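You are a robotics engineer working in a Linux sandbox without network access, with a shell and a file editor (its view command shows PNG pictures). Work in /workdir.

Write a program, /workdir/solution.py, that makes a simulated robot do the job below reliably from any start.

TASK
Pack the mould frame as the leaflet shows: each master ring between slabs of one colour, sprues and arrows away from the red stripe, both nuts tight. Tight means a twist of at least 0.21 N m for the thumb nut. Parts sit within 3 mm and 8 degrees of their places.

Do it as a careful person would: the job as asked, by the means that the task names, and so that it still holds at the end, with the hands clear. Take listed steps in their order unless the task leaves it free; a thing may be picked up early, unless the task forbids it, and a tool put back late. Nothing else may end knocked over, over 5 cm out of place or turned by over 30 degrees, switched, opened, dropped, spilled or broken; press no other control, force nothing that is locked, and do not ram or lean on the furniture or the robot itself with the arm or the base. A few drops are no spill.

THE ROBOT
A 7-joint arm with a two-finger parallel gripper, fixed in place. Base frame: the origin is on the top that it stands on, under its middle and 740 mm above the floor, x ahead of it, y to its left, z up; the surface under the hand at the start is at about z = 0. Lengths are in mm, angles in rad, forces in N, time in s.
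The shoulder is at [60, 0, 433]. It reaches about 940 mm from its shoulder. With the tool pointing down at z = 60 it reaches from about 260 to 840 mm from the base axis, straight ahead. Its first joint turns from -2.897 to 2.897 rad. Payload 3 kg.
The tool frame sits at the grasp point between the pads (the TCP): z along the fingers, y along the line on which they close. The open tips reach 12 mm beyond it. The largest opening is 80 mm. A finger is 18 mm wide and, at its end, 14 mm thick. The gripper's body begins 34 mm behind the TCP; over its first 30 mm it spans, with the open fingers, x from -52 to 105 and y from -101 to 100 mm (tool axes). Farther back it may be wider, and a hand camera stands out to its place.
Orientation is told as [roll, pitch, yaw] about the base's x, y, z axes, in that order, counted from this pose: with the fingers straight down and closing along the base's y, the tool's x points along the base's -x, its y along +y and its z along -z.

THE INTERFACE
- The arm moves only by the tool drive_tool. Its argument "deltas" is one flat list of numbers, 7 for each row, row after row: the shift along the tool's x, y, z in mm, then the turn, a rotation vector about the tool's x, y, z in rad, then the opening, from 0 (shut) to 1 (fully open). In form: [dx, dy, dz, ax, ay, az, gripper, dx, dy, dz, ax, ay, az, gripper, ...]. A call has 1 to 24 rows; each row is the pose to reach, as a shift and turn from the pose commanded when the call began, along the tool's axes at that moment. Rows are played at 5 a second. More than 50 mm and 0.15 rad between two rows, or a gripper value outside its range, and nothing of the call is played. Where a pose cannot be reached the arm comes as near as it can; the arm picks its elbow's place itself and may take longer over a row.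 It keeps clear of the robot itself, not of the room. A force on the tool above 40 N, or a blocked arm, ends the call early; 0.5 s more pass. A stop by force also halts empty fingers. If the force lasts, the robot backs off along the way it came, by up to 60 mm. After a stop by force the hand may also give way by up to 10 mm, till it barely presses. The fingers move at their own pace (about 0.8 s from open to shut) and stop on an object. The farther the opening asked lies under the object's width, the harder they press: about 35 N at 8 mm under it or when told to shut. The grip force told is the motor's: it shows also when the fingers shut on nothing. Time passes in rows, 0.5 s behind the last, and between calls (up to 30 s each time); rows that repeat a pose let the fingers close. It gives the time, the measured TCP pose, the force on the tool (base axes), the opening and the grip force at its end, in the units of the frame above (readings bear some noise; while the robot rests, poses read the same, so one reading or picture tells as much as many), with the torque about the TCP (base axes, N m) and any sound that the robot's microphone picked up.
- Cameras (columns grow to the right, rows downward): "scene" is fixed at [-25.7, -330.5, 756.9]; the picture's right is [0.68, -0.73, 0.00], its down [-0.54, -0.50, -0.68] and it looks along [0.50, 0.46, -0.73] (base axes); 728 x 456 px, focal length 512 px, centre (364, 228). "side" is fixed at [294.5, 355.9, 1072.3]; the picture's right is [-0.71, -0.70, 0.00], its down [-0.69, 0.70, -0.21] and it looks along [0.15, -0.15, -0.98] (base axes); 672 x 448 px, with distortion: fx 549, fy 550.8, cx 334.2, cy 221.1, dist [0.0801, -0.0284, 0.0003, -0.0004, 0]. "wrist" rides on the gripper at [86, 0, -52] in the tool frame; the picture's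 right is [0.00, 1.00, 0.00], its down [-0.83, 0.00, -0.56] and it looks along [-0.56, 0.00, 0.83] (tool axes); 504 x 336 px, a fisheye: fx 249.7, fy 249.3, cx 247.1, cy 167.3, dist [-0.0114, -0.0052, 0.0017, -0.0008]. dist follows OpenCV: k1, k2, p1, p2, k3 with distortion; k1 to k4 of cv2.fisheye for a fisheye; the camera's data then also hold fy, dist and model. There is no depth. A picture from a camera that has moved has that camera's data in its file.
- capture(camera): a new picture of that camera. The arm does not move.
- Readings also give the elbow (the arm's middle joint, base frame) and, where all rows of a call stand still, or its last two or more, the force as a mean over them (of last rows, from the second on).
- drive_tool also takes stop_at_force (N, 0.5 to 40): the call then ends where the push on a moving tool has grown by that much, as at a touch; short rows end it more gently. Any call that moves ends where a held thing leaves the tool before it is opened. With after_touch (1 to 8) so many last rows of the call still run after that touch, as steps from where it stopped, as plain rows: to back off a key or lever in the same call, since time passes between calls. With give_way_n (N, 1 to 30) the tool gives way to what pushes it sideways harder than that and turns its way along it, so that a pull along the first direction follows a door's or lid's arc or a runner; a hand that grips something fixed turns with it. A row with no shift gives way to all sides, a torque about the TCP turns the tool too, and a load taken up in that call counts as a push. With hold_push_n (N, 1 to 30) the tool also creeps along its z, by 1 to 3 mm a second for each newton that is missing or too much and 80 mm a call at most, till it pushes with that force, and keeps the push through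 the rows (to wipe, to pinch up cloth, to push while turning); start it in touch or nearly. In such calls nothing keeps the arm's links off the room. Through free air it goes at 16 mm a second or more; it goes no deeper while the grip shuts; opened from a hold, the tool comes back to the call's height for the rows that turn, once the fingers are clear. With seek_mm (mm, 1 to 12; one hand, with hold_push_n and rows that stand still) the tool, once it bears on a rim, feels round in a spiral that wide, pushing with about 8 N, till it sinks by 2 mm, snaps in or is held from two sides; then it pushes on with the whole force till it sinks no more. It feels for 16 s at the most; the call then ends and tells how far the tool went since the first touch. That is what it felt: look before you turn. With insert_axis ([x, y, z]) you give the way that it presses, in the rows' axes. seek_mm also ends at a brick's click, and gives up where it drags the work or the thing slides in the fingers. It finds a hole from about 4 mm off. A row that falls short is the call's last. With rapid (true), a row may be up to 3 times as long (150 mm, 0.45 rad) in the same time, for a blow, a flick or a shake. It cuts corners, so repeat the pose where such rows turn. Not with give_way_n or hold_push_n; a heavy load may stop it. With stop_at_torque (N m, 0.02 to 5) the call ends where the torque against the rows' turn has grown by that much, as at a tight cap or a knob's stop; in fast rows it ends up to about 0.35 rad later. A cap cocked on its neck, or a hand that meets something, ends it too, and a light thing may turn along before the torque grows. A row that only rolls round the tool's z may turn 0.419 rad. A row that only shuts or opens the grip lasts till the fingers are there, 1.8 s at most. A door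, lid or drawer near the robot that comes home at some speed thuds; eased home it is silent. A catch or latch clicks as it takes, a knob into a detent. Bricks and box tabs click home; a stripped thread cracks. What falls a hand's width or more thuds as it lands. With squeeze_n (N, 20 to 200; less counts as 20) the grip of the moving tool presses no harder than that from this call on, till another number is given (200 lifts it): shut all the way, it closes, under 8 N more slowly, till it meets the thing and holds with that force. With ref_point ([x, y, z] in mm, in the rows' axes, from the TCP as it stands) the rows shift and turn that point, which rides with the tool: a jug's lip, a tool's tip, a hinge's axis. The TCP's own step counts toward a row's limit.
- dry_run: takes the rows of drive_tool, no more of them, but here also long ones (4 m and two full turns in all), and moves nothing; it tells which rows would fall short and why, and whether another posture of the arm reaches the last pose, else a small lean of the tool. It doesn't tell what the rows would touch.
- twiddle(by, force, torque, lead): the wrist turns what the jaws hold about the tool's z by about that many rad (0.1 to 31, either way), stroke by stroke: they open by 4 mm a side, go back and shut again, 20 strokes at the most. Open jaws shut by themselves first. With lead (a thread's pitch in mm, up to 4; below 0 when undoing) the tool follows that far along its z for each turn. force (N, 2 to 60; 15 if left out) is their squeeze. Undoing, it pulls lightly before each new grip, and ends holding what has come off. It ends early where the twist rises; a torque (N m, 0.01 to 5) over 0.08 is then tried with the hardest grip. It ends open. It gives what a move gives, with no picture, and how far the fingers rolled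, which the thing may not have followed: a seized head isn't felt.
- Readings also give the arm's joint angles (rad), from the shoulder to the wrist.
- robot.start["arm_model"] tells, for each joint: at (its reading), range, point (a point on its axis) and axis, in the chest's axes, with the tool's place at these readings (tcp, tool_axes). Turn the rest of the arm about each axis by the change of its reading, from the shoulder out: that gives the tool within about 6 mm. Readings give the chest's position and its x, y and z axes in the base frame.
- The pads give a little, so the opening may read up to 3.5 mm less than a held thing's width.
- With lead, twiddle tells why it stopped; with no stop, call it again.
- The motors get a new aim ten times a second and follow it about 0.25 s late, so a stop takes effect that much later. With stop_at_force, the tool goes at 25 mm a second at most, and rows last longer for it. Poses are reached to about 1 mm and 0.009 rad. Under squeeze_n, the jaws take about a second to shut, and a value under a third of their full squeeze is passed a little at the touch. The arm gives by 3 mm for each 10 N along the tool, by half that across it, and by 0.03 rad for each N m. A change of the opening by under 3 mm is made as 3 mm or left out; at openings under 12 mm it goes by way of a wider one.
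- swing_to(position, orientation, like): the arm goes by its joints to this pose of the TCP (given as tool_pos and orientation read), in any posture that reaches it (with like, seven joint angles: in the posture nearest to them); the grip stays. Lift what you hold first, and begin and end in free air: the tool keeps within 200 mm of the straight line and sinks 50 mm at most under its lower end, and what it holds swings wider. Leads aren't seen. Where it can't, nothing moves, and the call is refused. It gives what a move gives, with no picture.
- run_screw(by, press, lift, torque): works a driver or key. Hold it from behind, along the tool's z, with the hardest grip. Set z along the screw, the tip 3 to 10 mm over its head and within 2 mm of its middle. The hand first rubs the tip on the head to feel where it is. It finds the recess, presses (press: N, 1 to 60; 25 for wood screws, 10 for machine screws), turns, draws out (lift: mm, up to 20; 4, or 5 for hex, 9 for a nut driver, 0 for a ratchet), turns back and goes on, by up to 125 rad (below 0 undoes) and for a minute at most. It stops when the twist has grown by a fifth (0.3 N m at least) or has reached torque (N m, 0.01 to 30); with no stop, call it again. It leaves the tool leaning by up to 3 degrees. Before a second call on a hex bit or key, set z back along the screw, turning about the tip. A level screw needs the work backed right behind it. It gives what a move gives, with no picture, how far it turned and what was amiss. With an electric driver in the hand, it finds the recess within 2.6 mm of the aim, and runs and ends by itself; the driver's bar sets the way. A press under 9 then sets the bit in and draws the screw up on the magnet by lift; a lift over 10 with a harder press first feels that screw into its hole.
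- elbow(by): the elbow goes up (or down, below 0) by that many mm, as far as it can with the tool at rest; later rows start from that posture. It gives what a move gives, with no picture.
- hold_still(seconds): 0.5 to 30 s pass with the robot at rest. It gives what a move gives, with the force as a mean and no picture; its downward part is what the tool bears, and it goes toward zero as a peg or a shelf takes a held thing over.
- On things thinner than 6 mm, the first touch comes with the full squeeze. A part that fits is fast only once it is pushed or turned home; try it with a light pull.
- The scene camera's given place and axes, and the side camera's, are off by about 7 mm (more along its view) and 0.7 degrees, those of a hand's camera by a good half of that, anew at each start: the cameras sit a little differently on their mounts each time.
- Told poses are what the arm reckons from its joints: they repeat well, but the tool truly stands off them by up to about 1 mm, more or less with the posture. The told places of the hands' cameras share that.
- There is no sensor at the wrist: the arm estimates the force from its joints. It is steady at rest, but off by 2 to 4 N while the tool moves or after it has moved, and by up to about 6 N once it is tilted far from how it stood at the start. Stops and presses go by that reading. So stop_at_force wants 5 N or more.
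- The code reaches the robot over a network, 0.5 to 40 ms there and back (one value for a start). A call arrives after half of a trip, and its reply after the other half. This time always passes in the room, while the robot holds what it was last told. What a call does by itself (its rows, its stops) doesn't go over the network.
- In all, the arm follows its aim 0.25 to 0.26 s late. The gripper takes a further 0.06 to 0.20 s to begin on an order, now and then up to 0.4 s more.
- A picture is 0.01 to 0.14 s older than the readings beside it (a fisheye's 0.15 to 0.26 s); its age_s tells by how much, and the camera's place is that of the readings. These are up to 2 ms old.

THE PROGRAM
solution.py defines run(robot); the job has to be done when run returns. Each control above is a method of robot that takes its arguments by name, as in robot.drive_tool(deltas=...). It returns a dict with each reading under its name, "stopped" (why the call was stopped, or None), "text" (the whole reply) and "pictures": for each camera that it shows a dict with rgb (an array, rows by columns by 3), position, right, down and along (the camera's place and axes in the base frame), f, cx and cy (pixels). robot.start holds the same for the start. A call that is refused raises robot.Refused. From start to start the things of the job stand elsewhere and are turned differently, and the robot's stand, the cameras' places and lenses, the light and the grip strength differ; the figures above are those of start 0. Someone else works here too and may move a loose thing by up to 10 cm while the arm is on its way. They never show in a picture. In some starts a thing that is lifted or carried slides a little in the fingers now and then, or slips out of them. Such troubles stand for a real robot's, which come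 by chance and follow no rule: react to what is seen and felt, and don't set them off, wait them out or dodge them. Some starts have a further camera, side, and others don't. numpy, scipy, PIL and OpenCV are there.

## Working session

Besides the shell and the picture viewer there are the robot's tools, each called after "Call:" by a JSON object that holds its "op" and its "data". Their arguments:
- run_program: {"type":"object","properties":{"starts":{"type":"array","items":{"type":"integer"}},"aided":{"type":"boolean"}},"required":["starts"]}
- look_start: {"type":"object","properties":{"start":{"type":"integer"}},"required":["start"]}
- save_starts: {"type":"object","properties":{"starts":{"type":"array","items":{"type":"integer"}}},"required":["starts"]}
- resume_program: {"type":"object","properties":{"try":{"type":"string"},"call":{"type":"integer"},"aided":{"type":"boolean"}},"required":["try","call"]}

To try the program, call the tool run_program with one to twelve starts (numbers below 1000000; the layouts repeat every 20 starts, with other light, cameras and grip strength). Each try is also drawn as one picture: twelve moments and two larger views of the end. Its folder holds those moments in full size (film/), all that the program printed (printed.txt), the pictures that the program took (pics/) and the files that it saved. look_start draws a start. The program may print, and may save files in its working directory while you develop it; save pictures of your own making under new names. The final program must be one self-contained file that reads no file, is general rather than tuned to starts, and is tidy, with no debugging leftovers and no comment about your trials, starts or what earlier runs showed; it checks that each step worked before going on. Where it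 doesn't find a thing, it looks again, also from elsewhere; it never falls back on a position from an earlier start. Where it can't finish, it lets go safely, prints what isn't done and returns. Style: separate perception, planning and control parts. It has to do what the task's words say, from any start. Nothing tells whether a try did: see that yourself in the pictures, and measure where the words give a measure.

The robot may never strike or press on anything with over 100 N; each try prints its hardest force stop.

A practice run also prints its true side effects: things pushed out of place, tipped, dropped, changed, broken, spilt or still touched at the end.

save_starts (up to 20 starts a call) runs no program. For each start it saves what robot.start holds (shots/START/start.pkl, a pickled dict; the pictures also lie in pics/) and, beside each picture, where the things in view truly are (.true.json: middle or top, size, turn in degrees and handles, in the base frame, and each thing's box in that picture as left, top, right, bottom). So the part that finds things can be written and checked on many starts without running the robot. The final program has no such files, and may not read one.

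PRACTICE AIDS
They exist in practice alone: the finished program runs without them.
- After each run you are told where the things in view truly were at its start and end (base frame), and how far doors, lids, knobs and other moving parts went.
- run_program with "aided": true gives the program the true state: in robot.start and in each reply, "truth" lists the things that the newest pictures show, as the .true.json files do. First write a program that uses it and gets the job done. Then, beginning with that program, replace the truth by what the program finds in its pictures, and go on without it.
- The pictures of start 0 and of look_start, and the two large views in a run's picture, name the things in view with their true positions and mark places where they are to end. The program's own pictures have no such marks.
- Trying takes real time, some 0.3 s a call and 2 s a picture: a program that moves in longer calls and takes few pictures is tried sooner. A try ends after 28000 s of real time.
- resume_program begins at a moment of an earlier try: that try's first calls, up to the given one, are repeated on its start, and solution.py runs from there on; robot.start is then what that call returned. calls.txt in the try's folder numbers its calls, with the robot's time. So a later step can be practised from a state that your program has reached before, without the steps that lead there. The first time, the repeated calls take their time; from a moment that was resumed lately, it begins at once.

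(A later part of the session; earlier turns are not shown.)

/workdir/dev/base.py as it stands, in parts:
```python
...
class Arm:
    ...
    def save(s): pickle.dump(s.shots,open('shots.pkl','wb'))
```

View /workdir/runs/066_start5003/film.png

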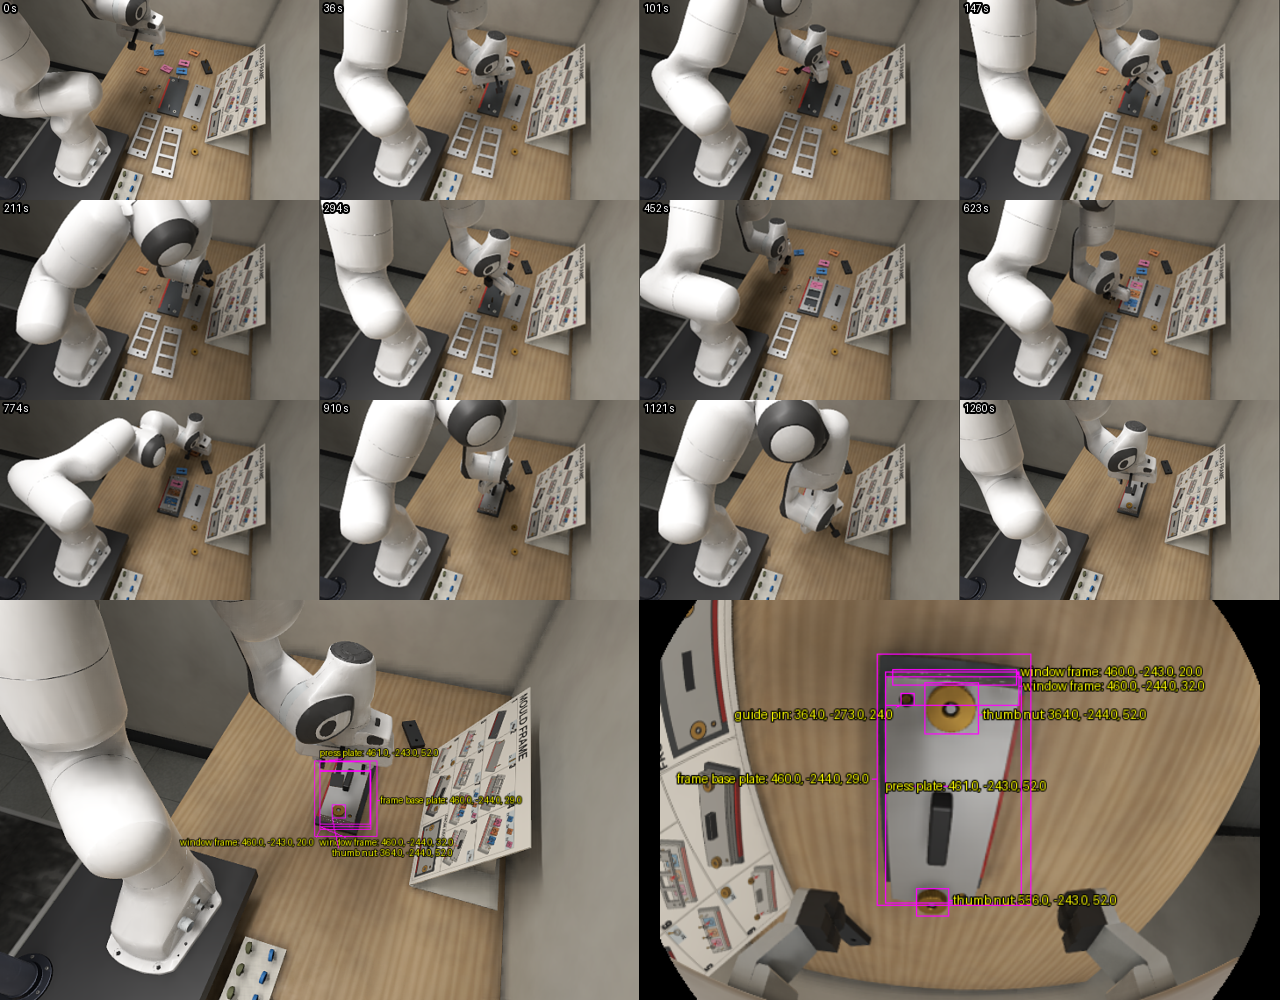

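View /workdir/runs/066_start5006/film.png

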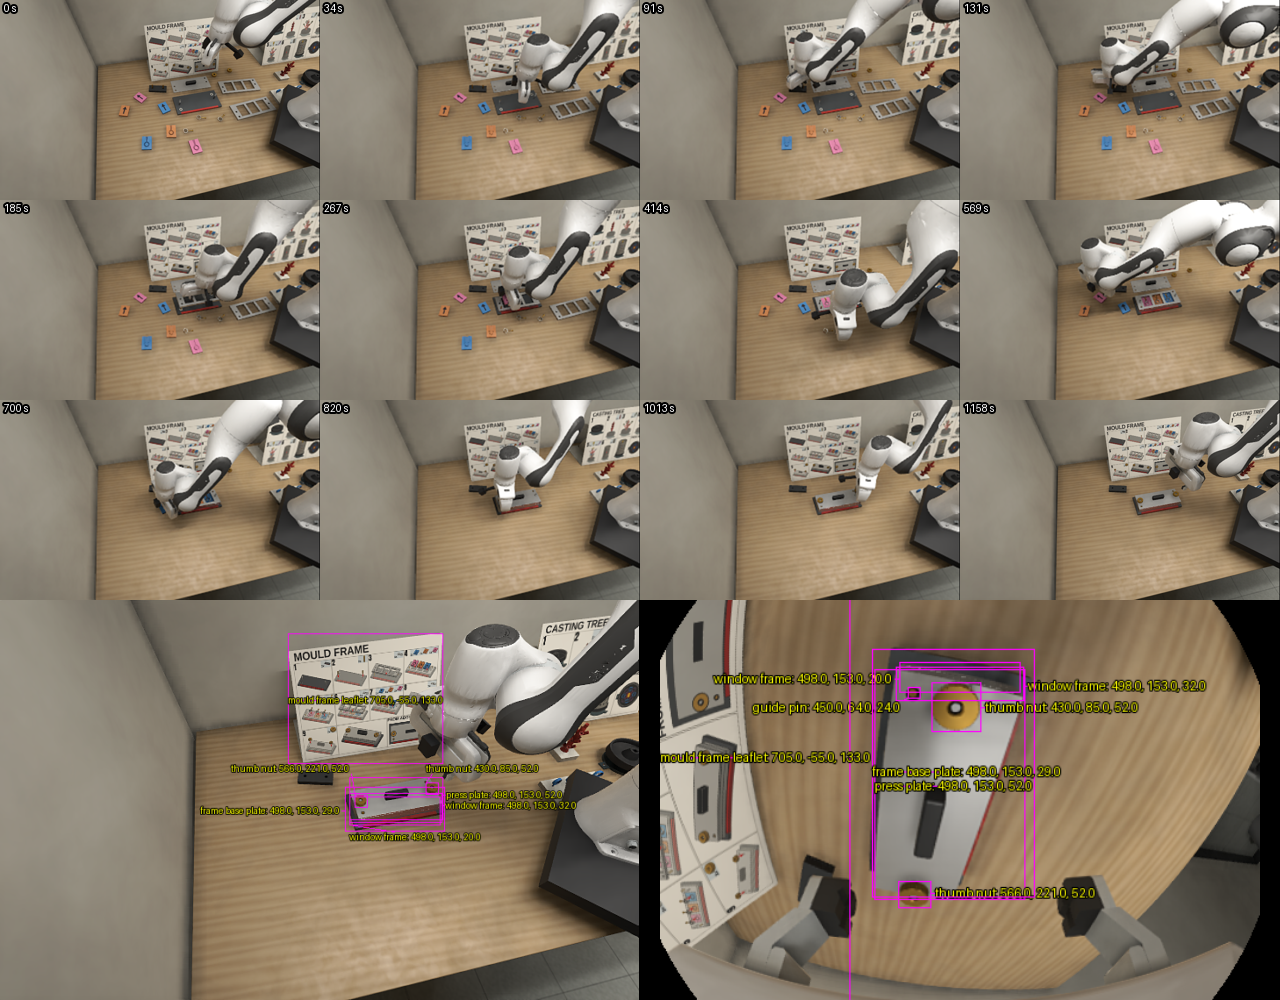

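View /workdir/runs/066_start5008/film.png

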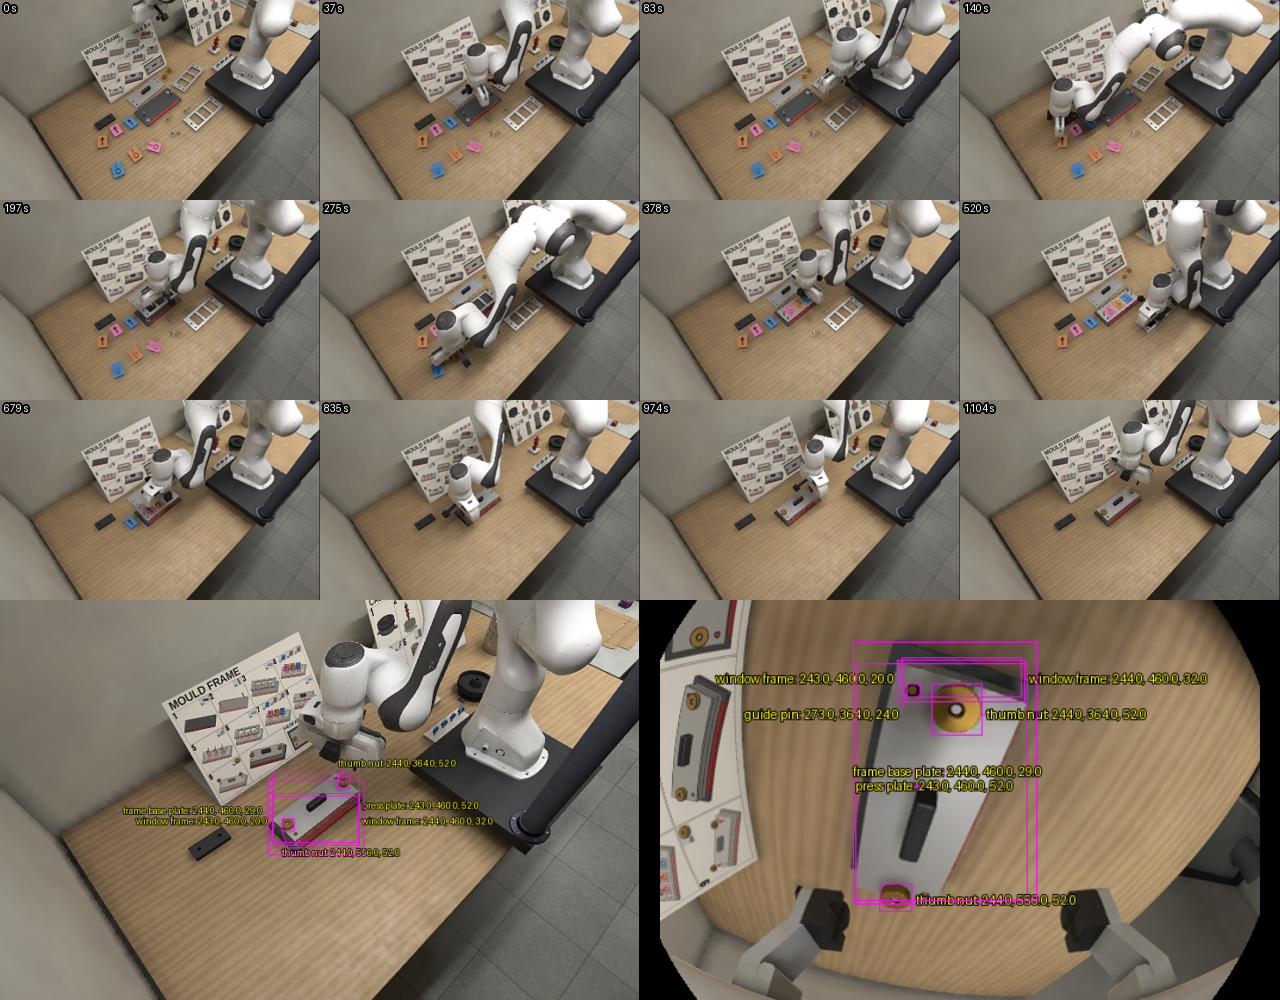

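View /workdir/runs/066_start5011/film.png

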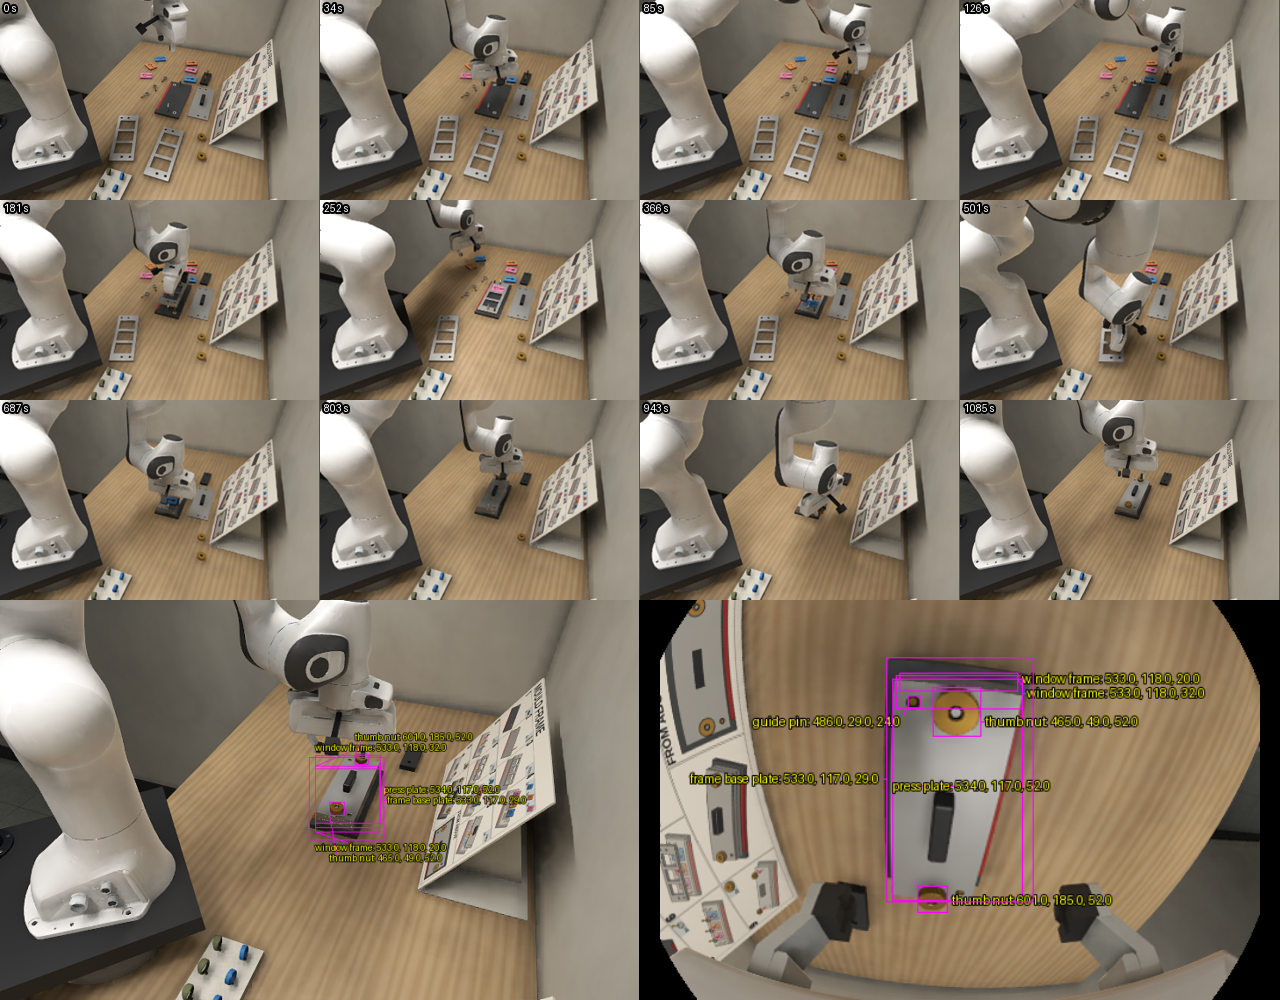

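```bash
cd /workdir && cat > tmp/sheet.py <<'E'
import sys,glob,os
from PIL import Image, ImageDraw
d=sys.argv[1]; lo=int(sys.argv[2]); hi=int(sys.argv[3]); out=sys.argv[4]
fs=[f for f in sorted(glob.glob(f'runs/{d}/pics/*_wrist.png'), key=lambda f:int(os.path.basename(f).split('_')[0]))]
fs=fs[lo:hi]
W=8; w,h=200,133
im=Image.new('RGB',(w*W,h*((len(fs)+W-1)//W)))
for k,f in enumerate(fs):
    p=Image.open(f).convert('RGB').resize((w,h)); ImageDraw.Draw(p).text((3,3),os.path.basename(f).split('_')[0],fill=(255,255,0))
    im.paste(p,(w*(k%W),h*(k//W)))
im.save(out)
E
python3 tmp/sheet.py 066_start5003 68 124 tmp/s5003.png; python3 tmp/sheet.py 066_start5011 48 104 tmp/s5011.png; python3 tmp/sheet.py 066_start5006 56 112 tmp/s5006.png; python3 tmp/sheet.py 066_start5008 48 104 tmp/s5008.png
```

```text
(no output)
```

View /workdir/tmp/s5003.png

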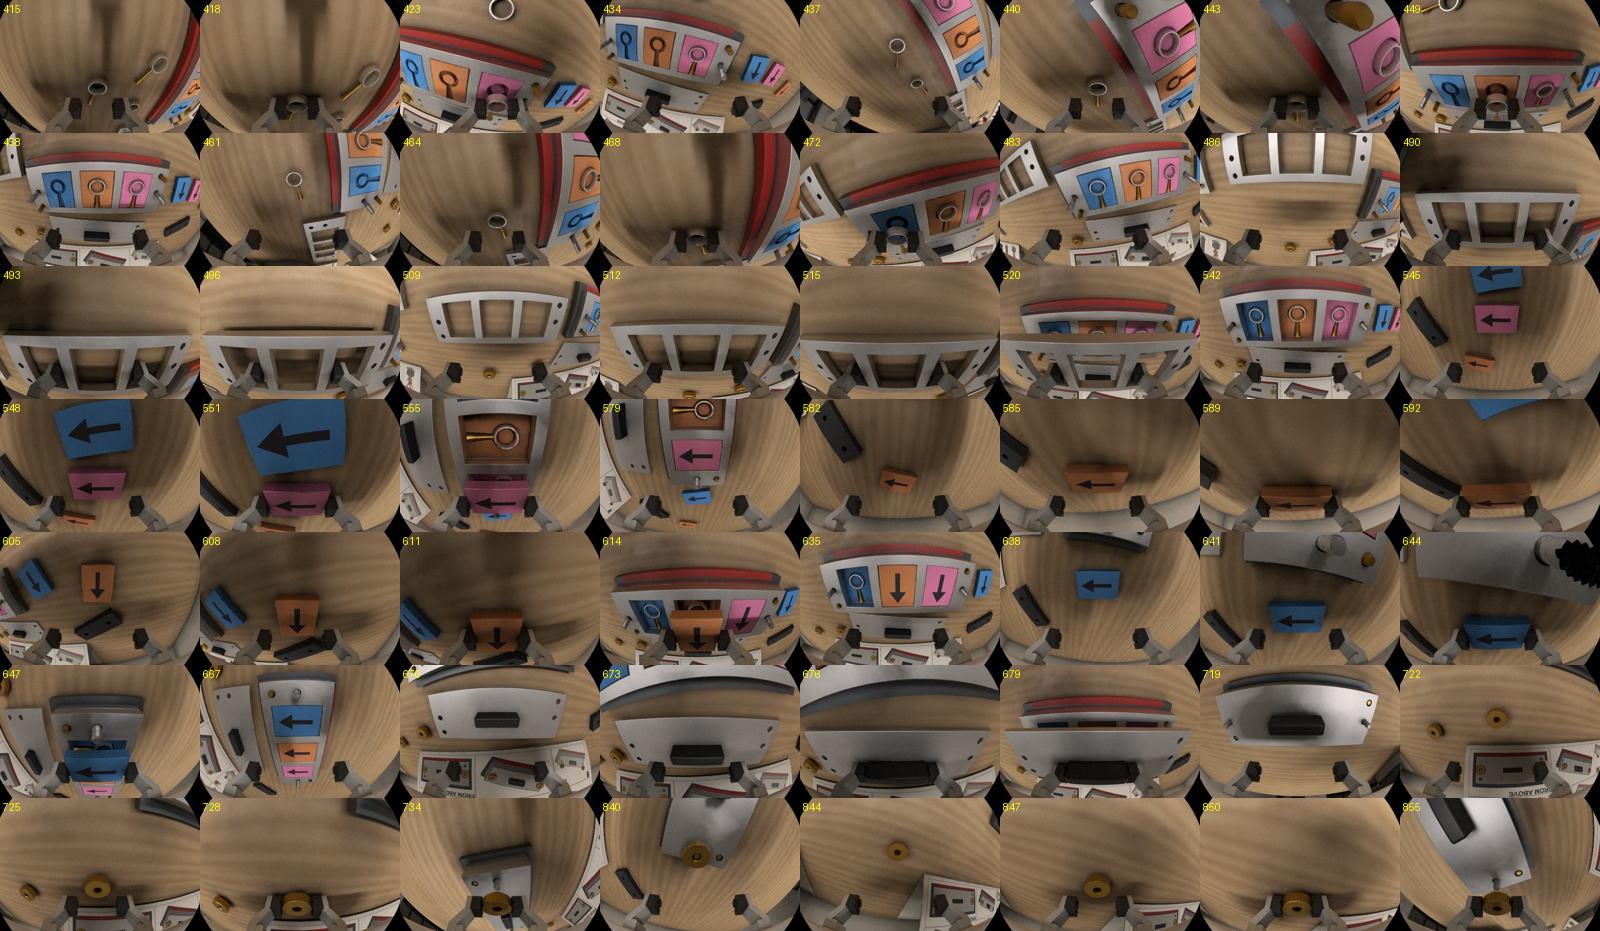

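View /workdir/tmp/s5011.png

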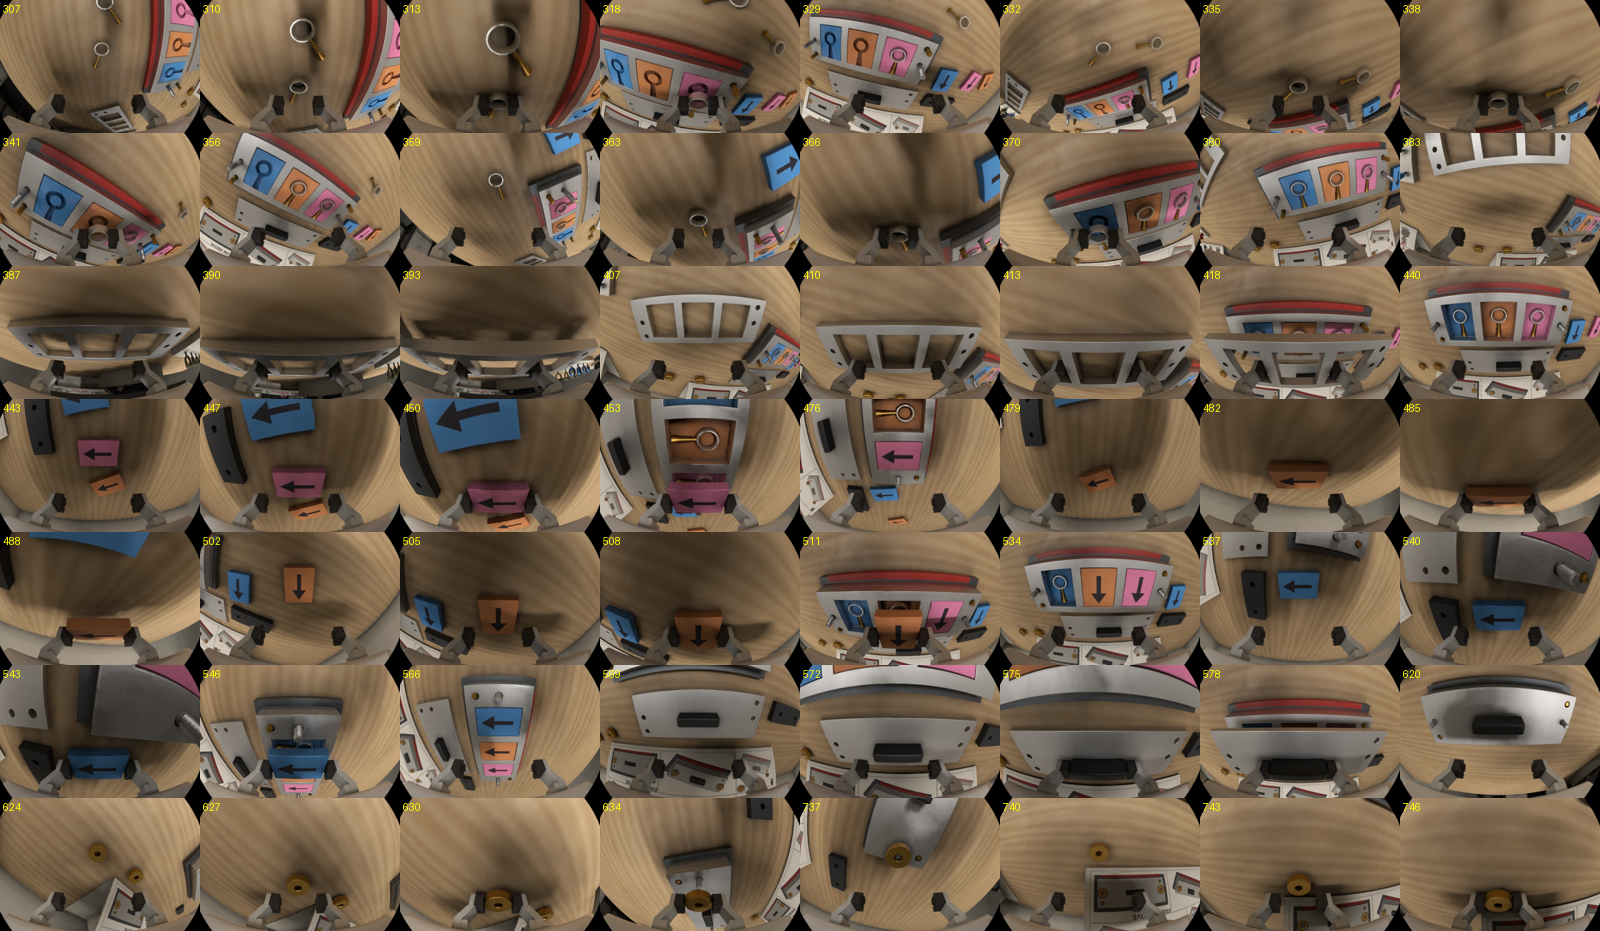

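View /workdir/tmp/s5006.png

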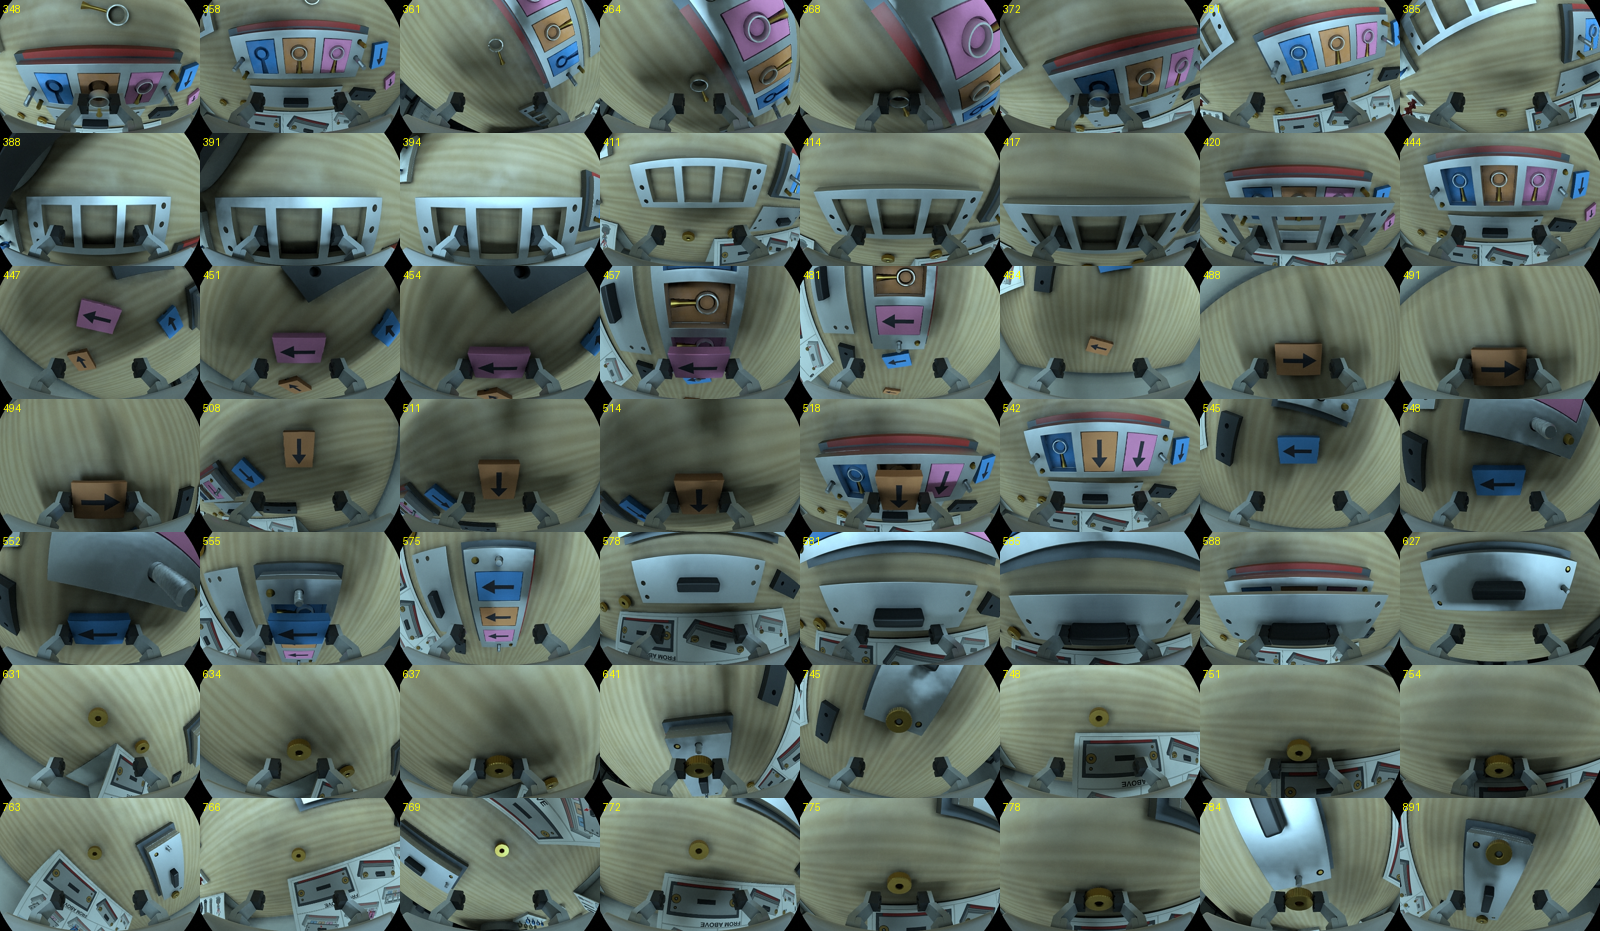

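View /workdir/tmp/s5008.png

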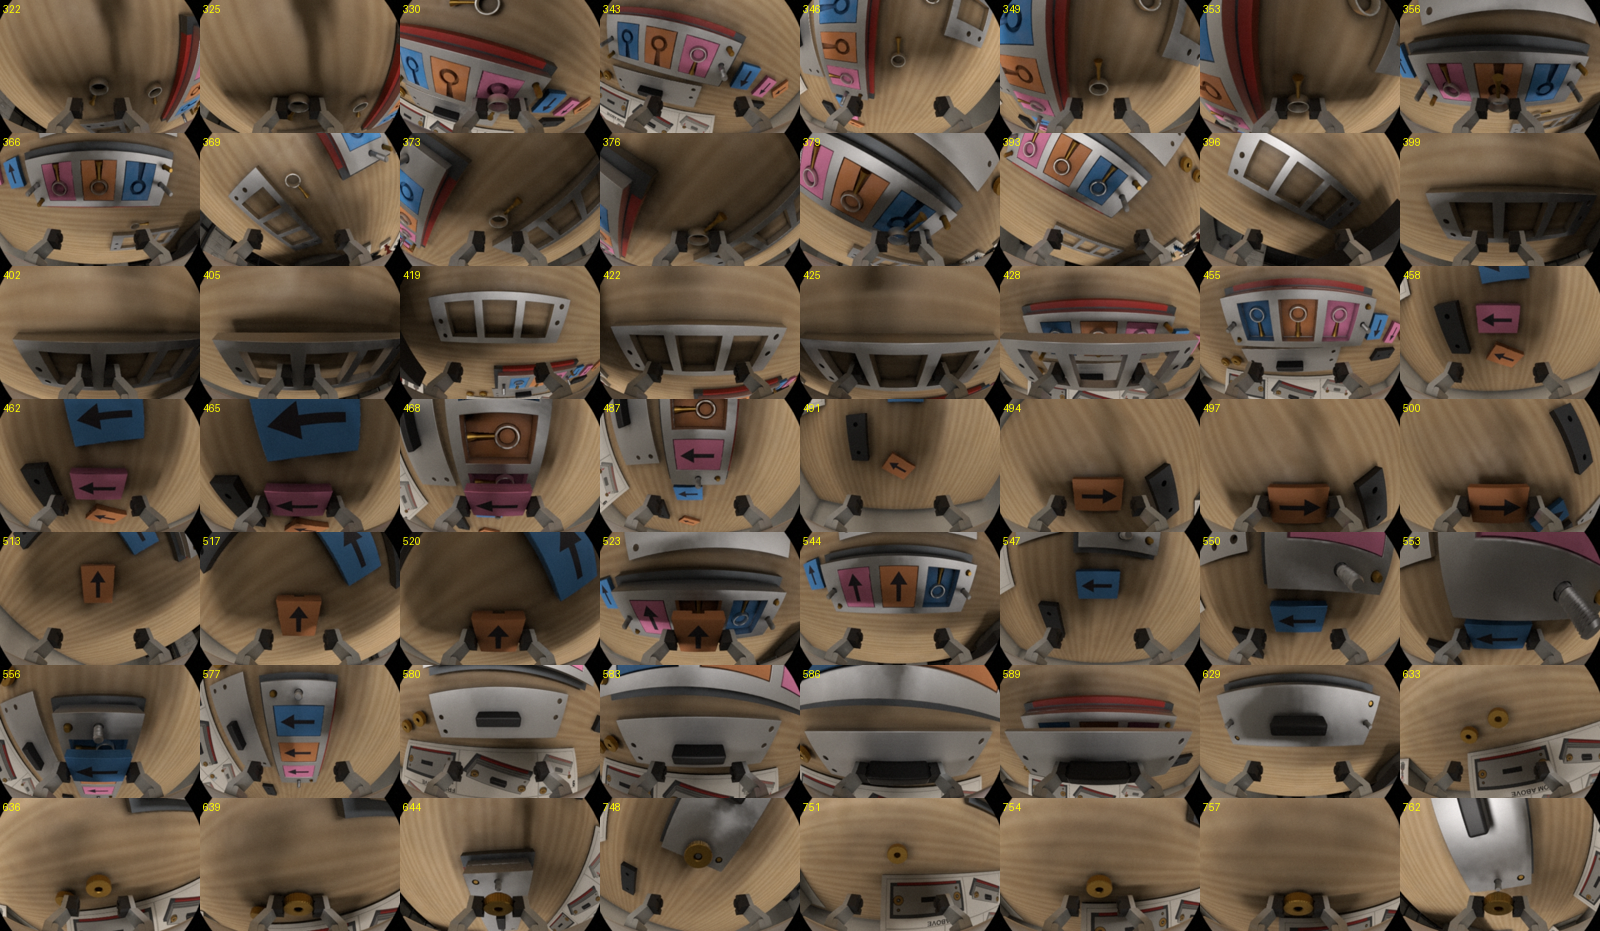

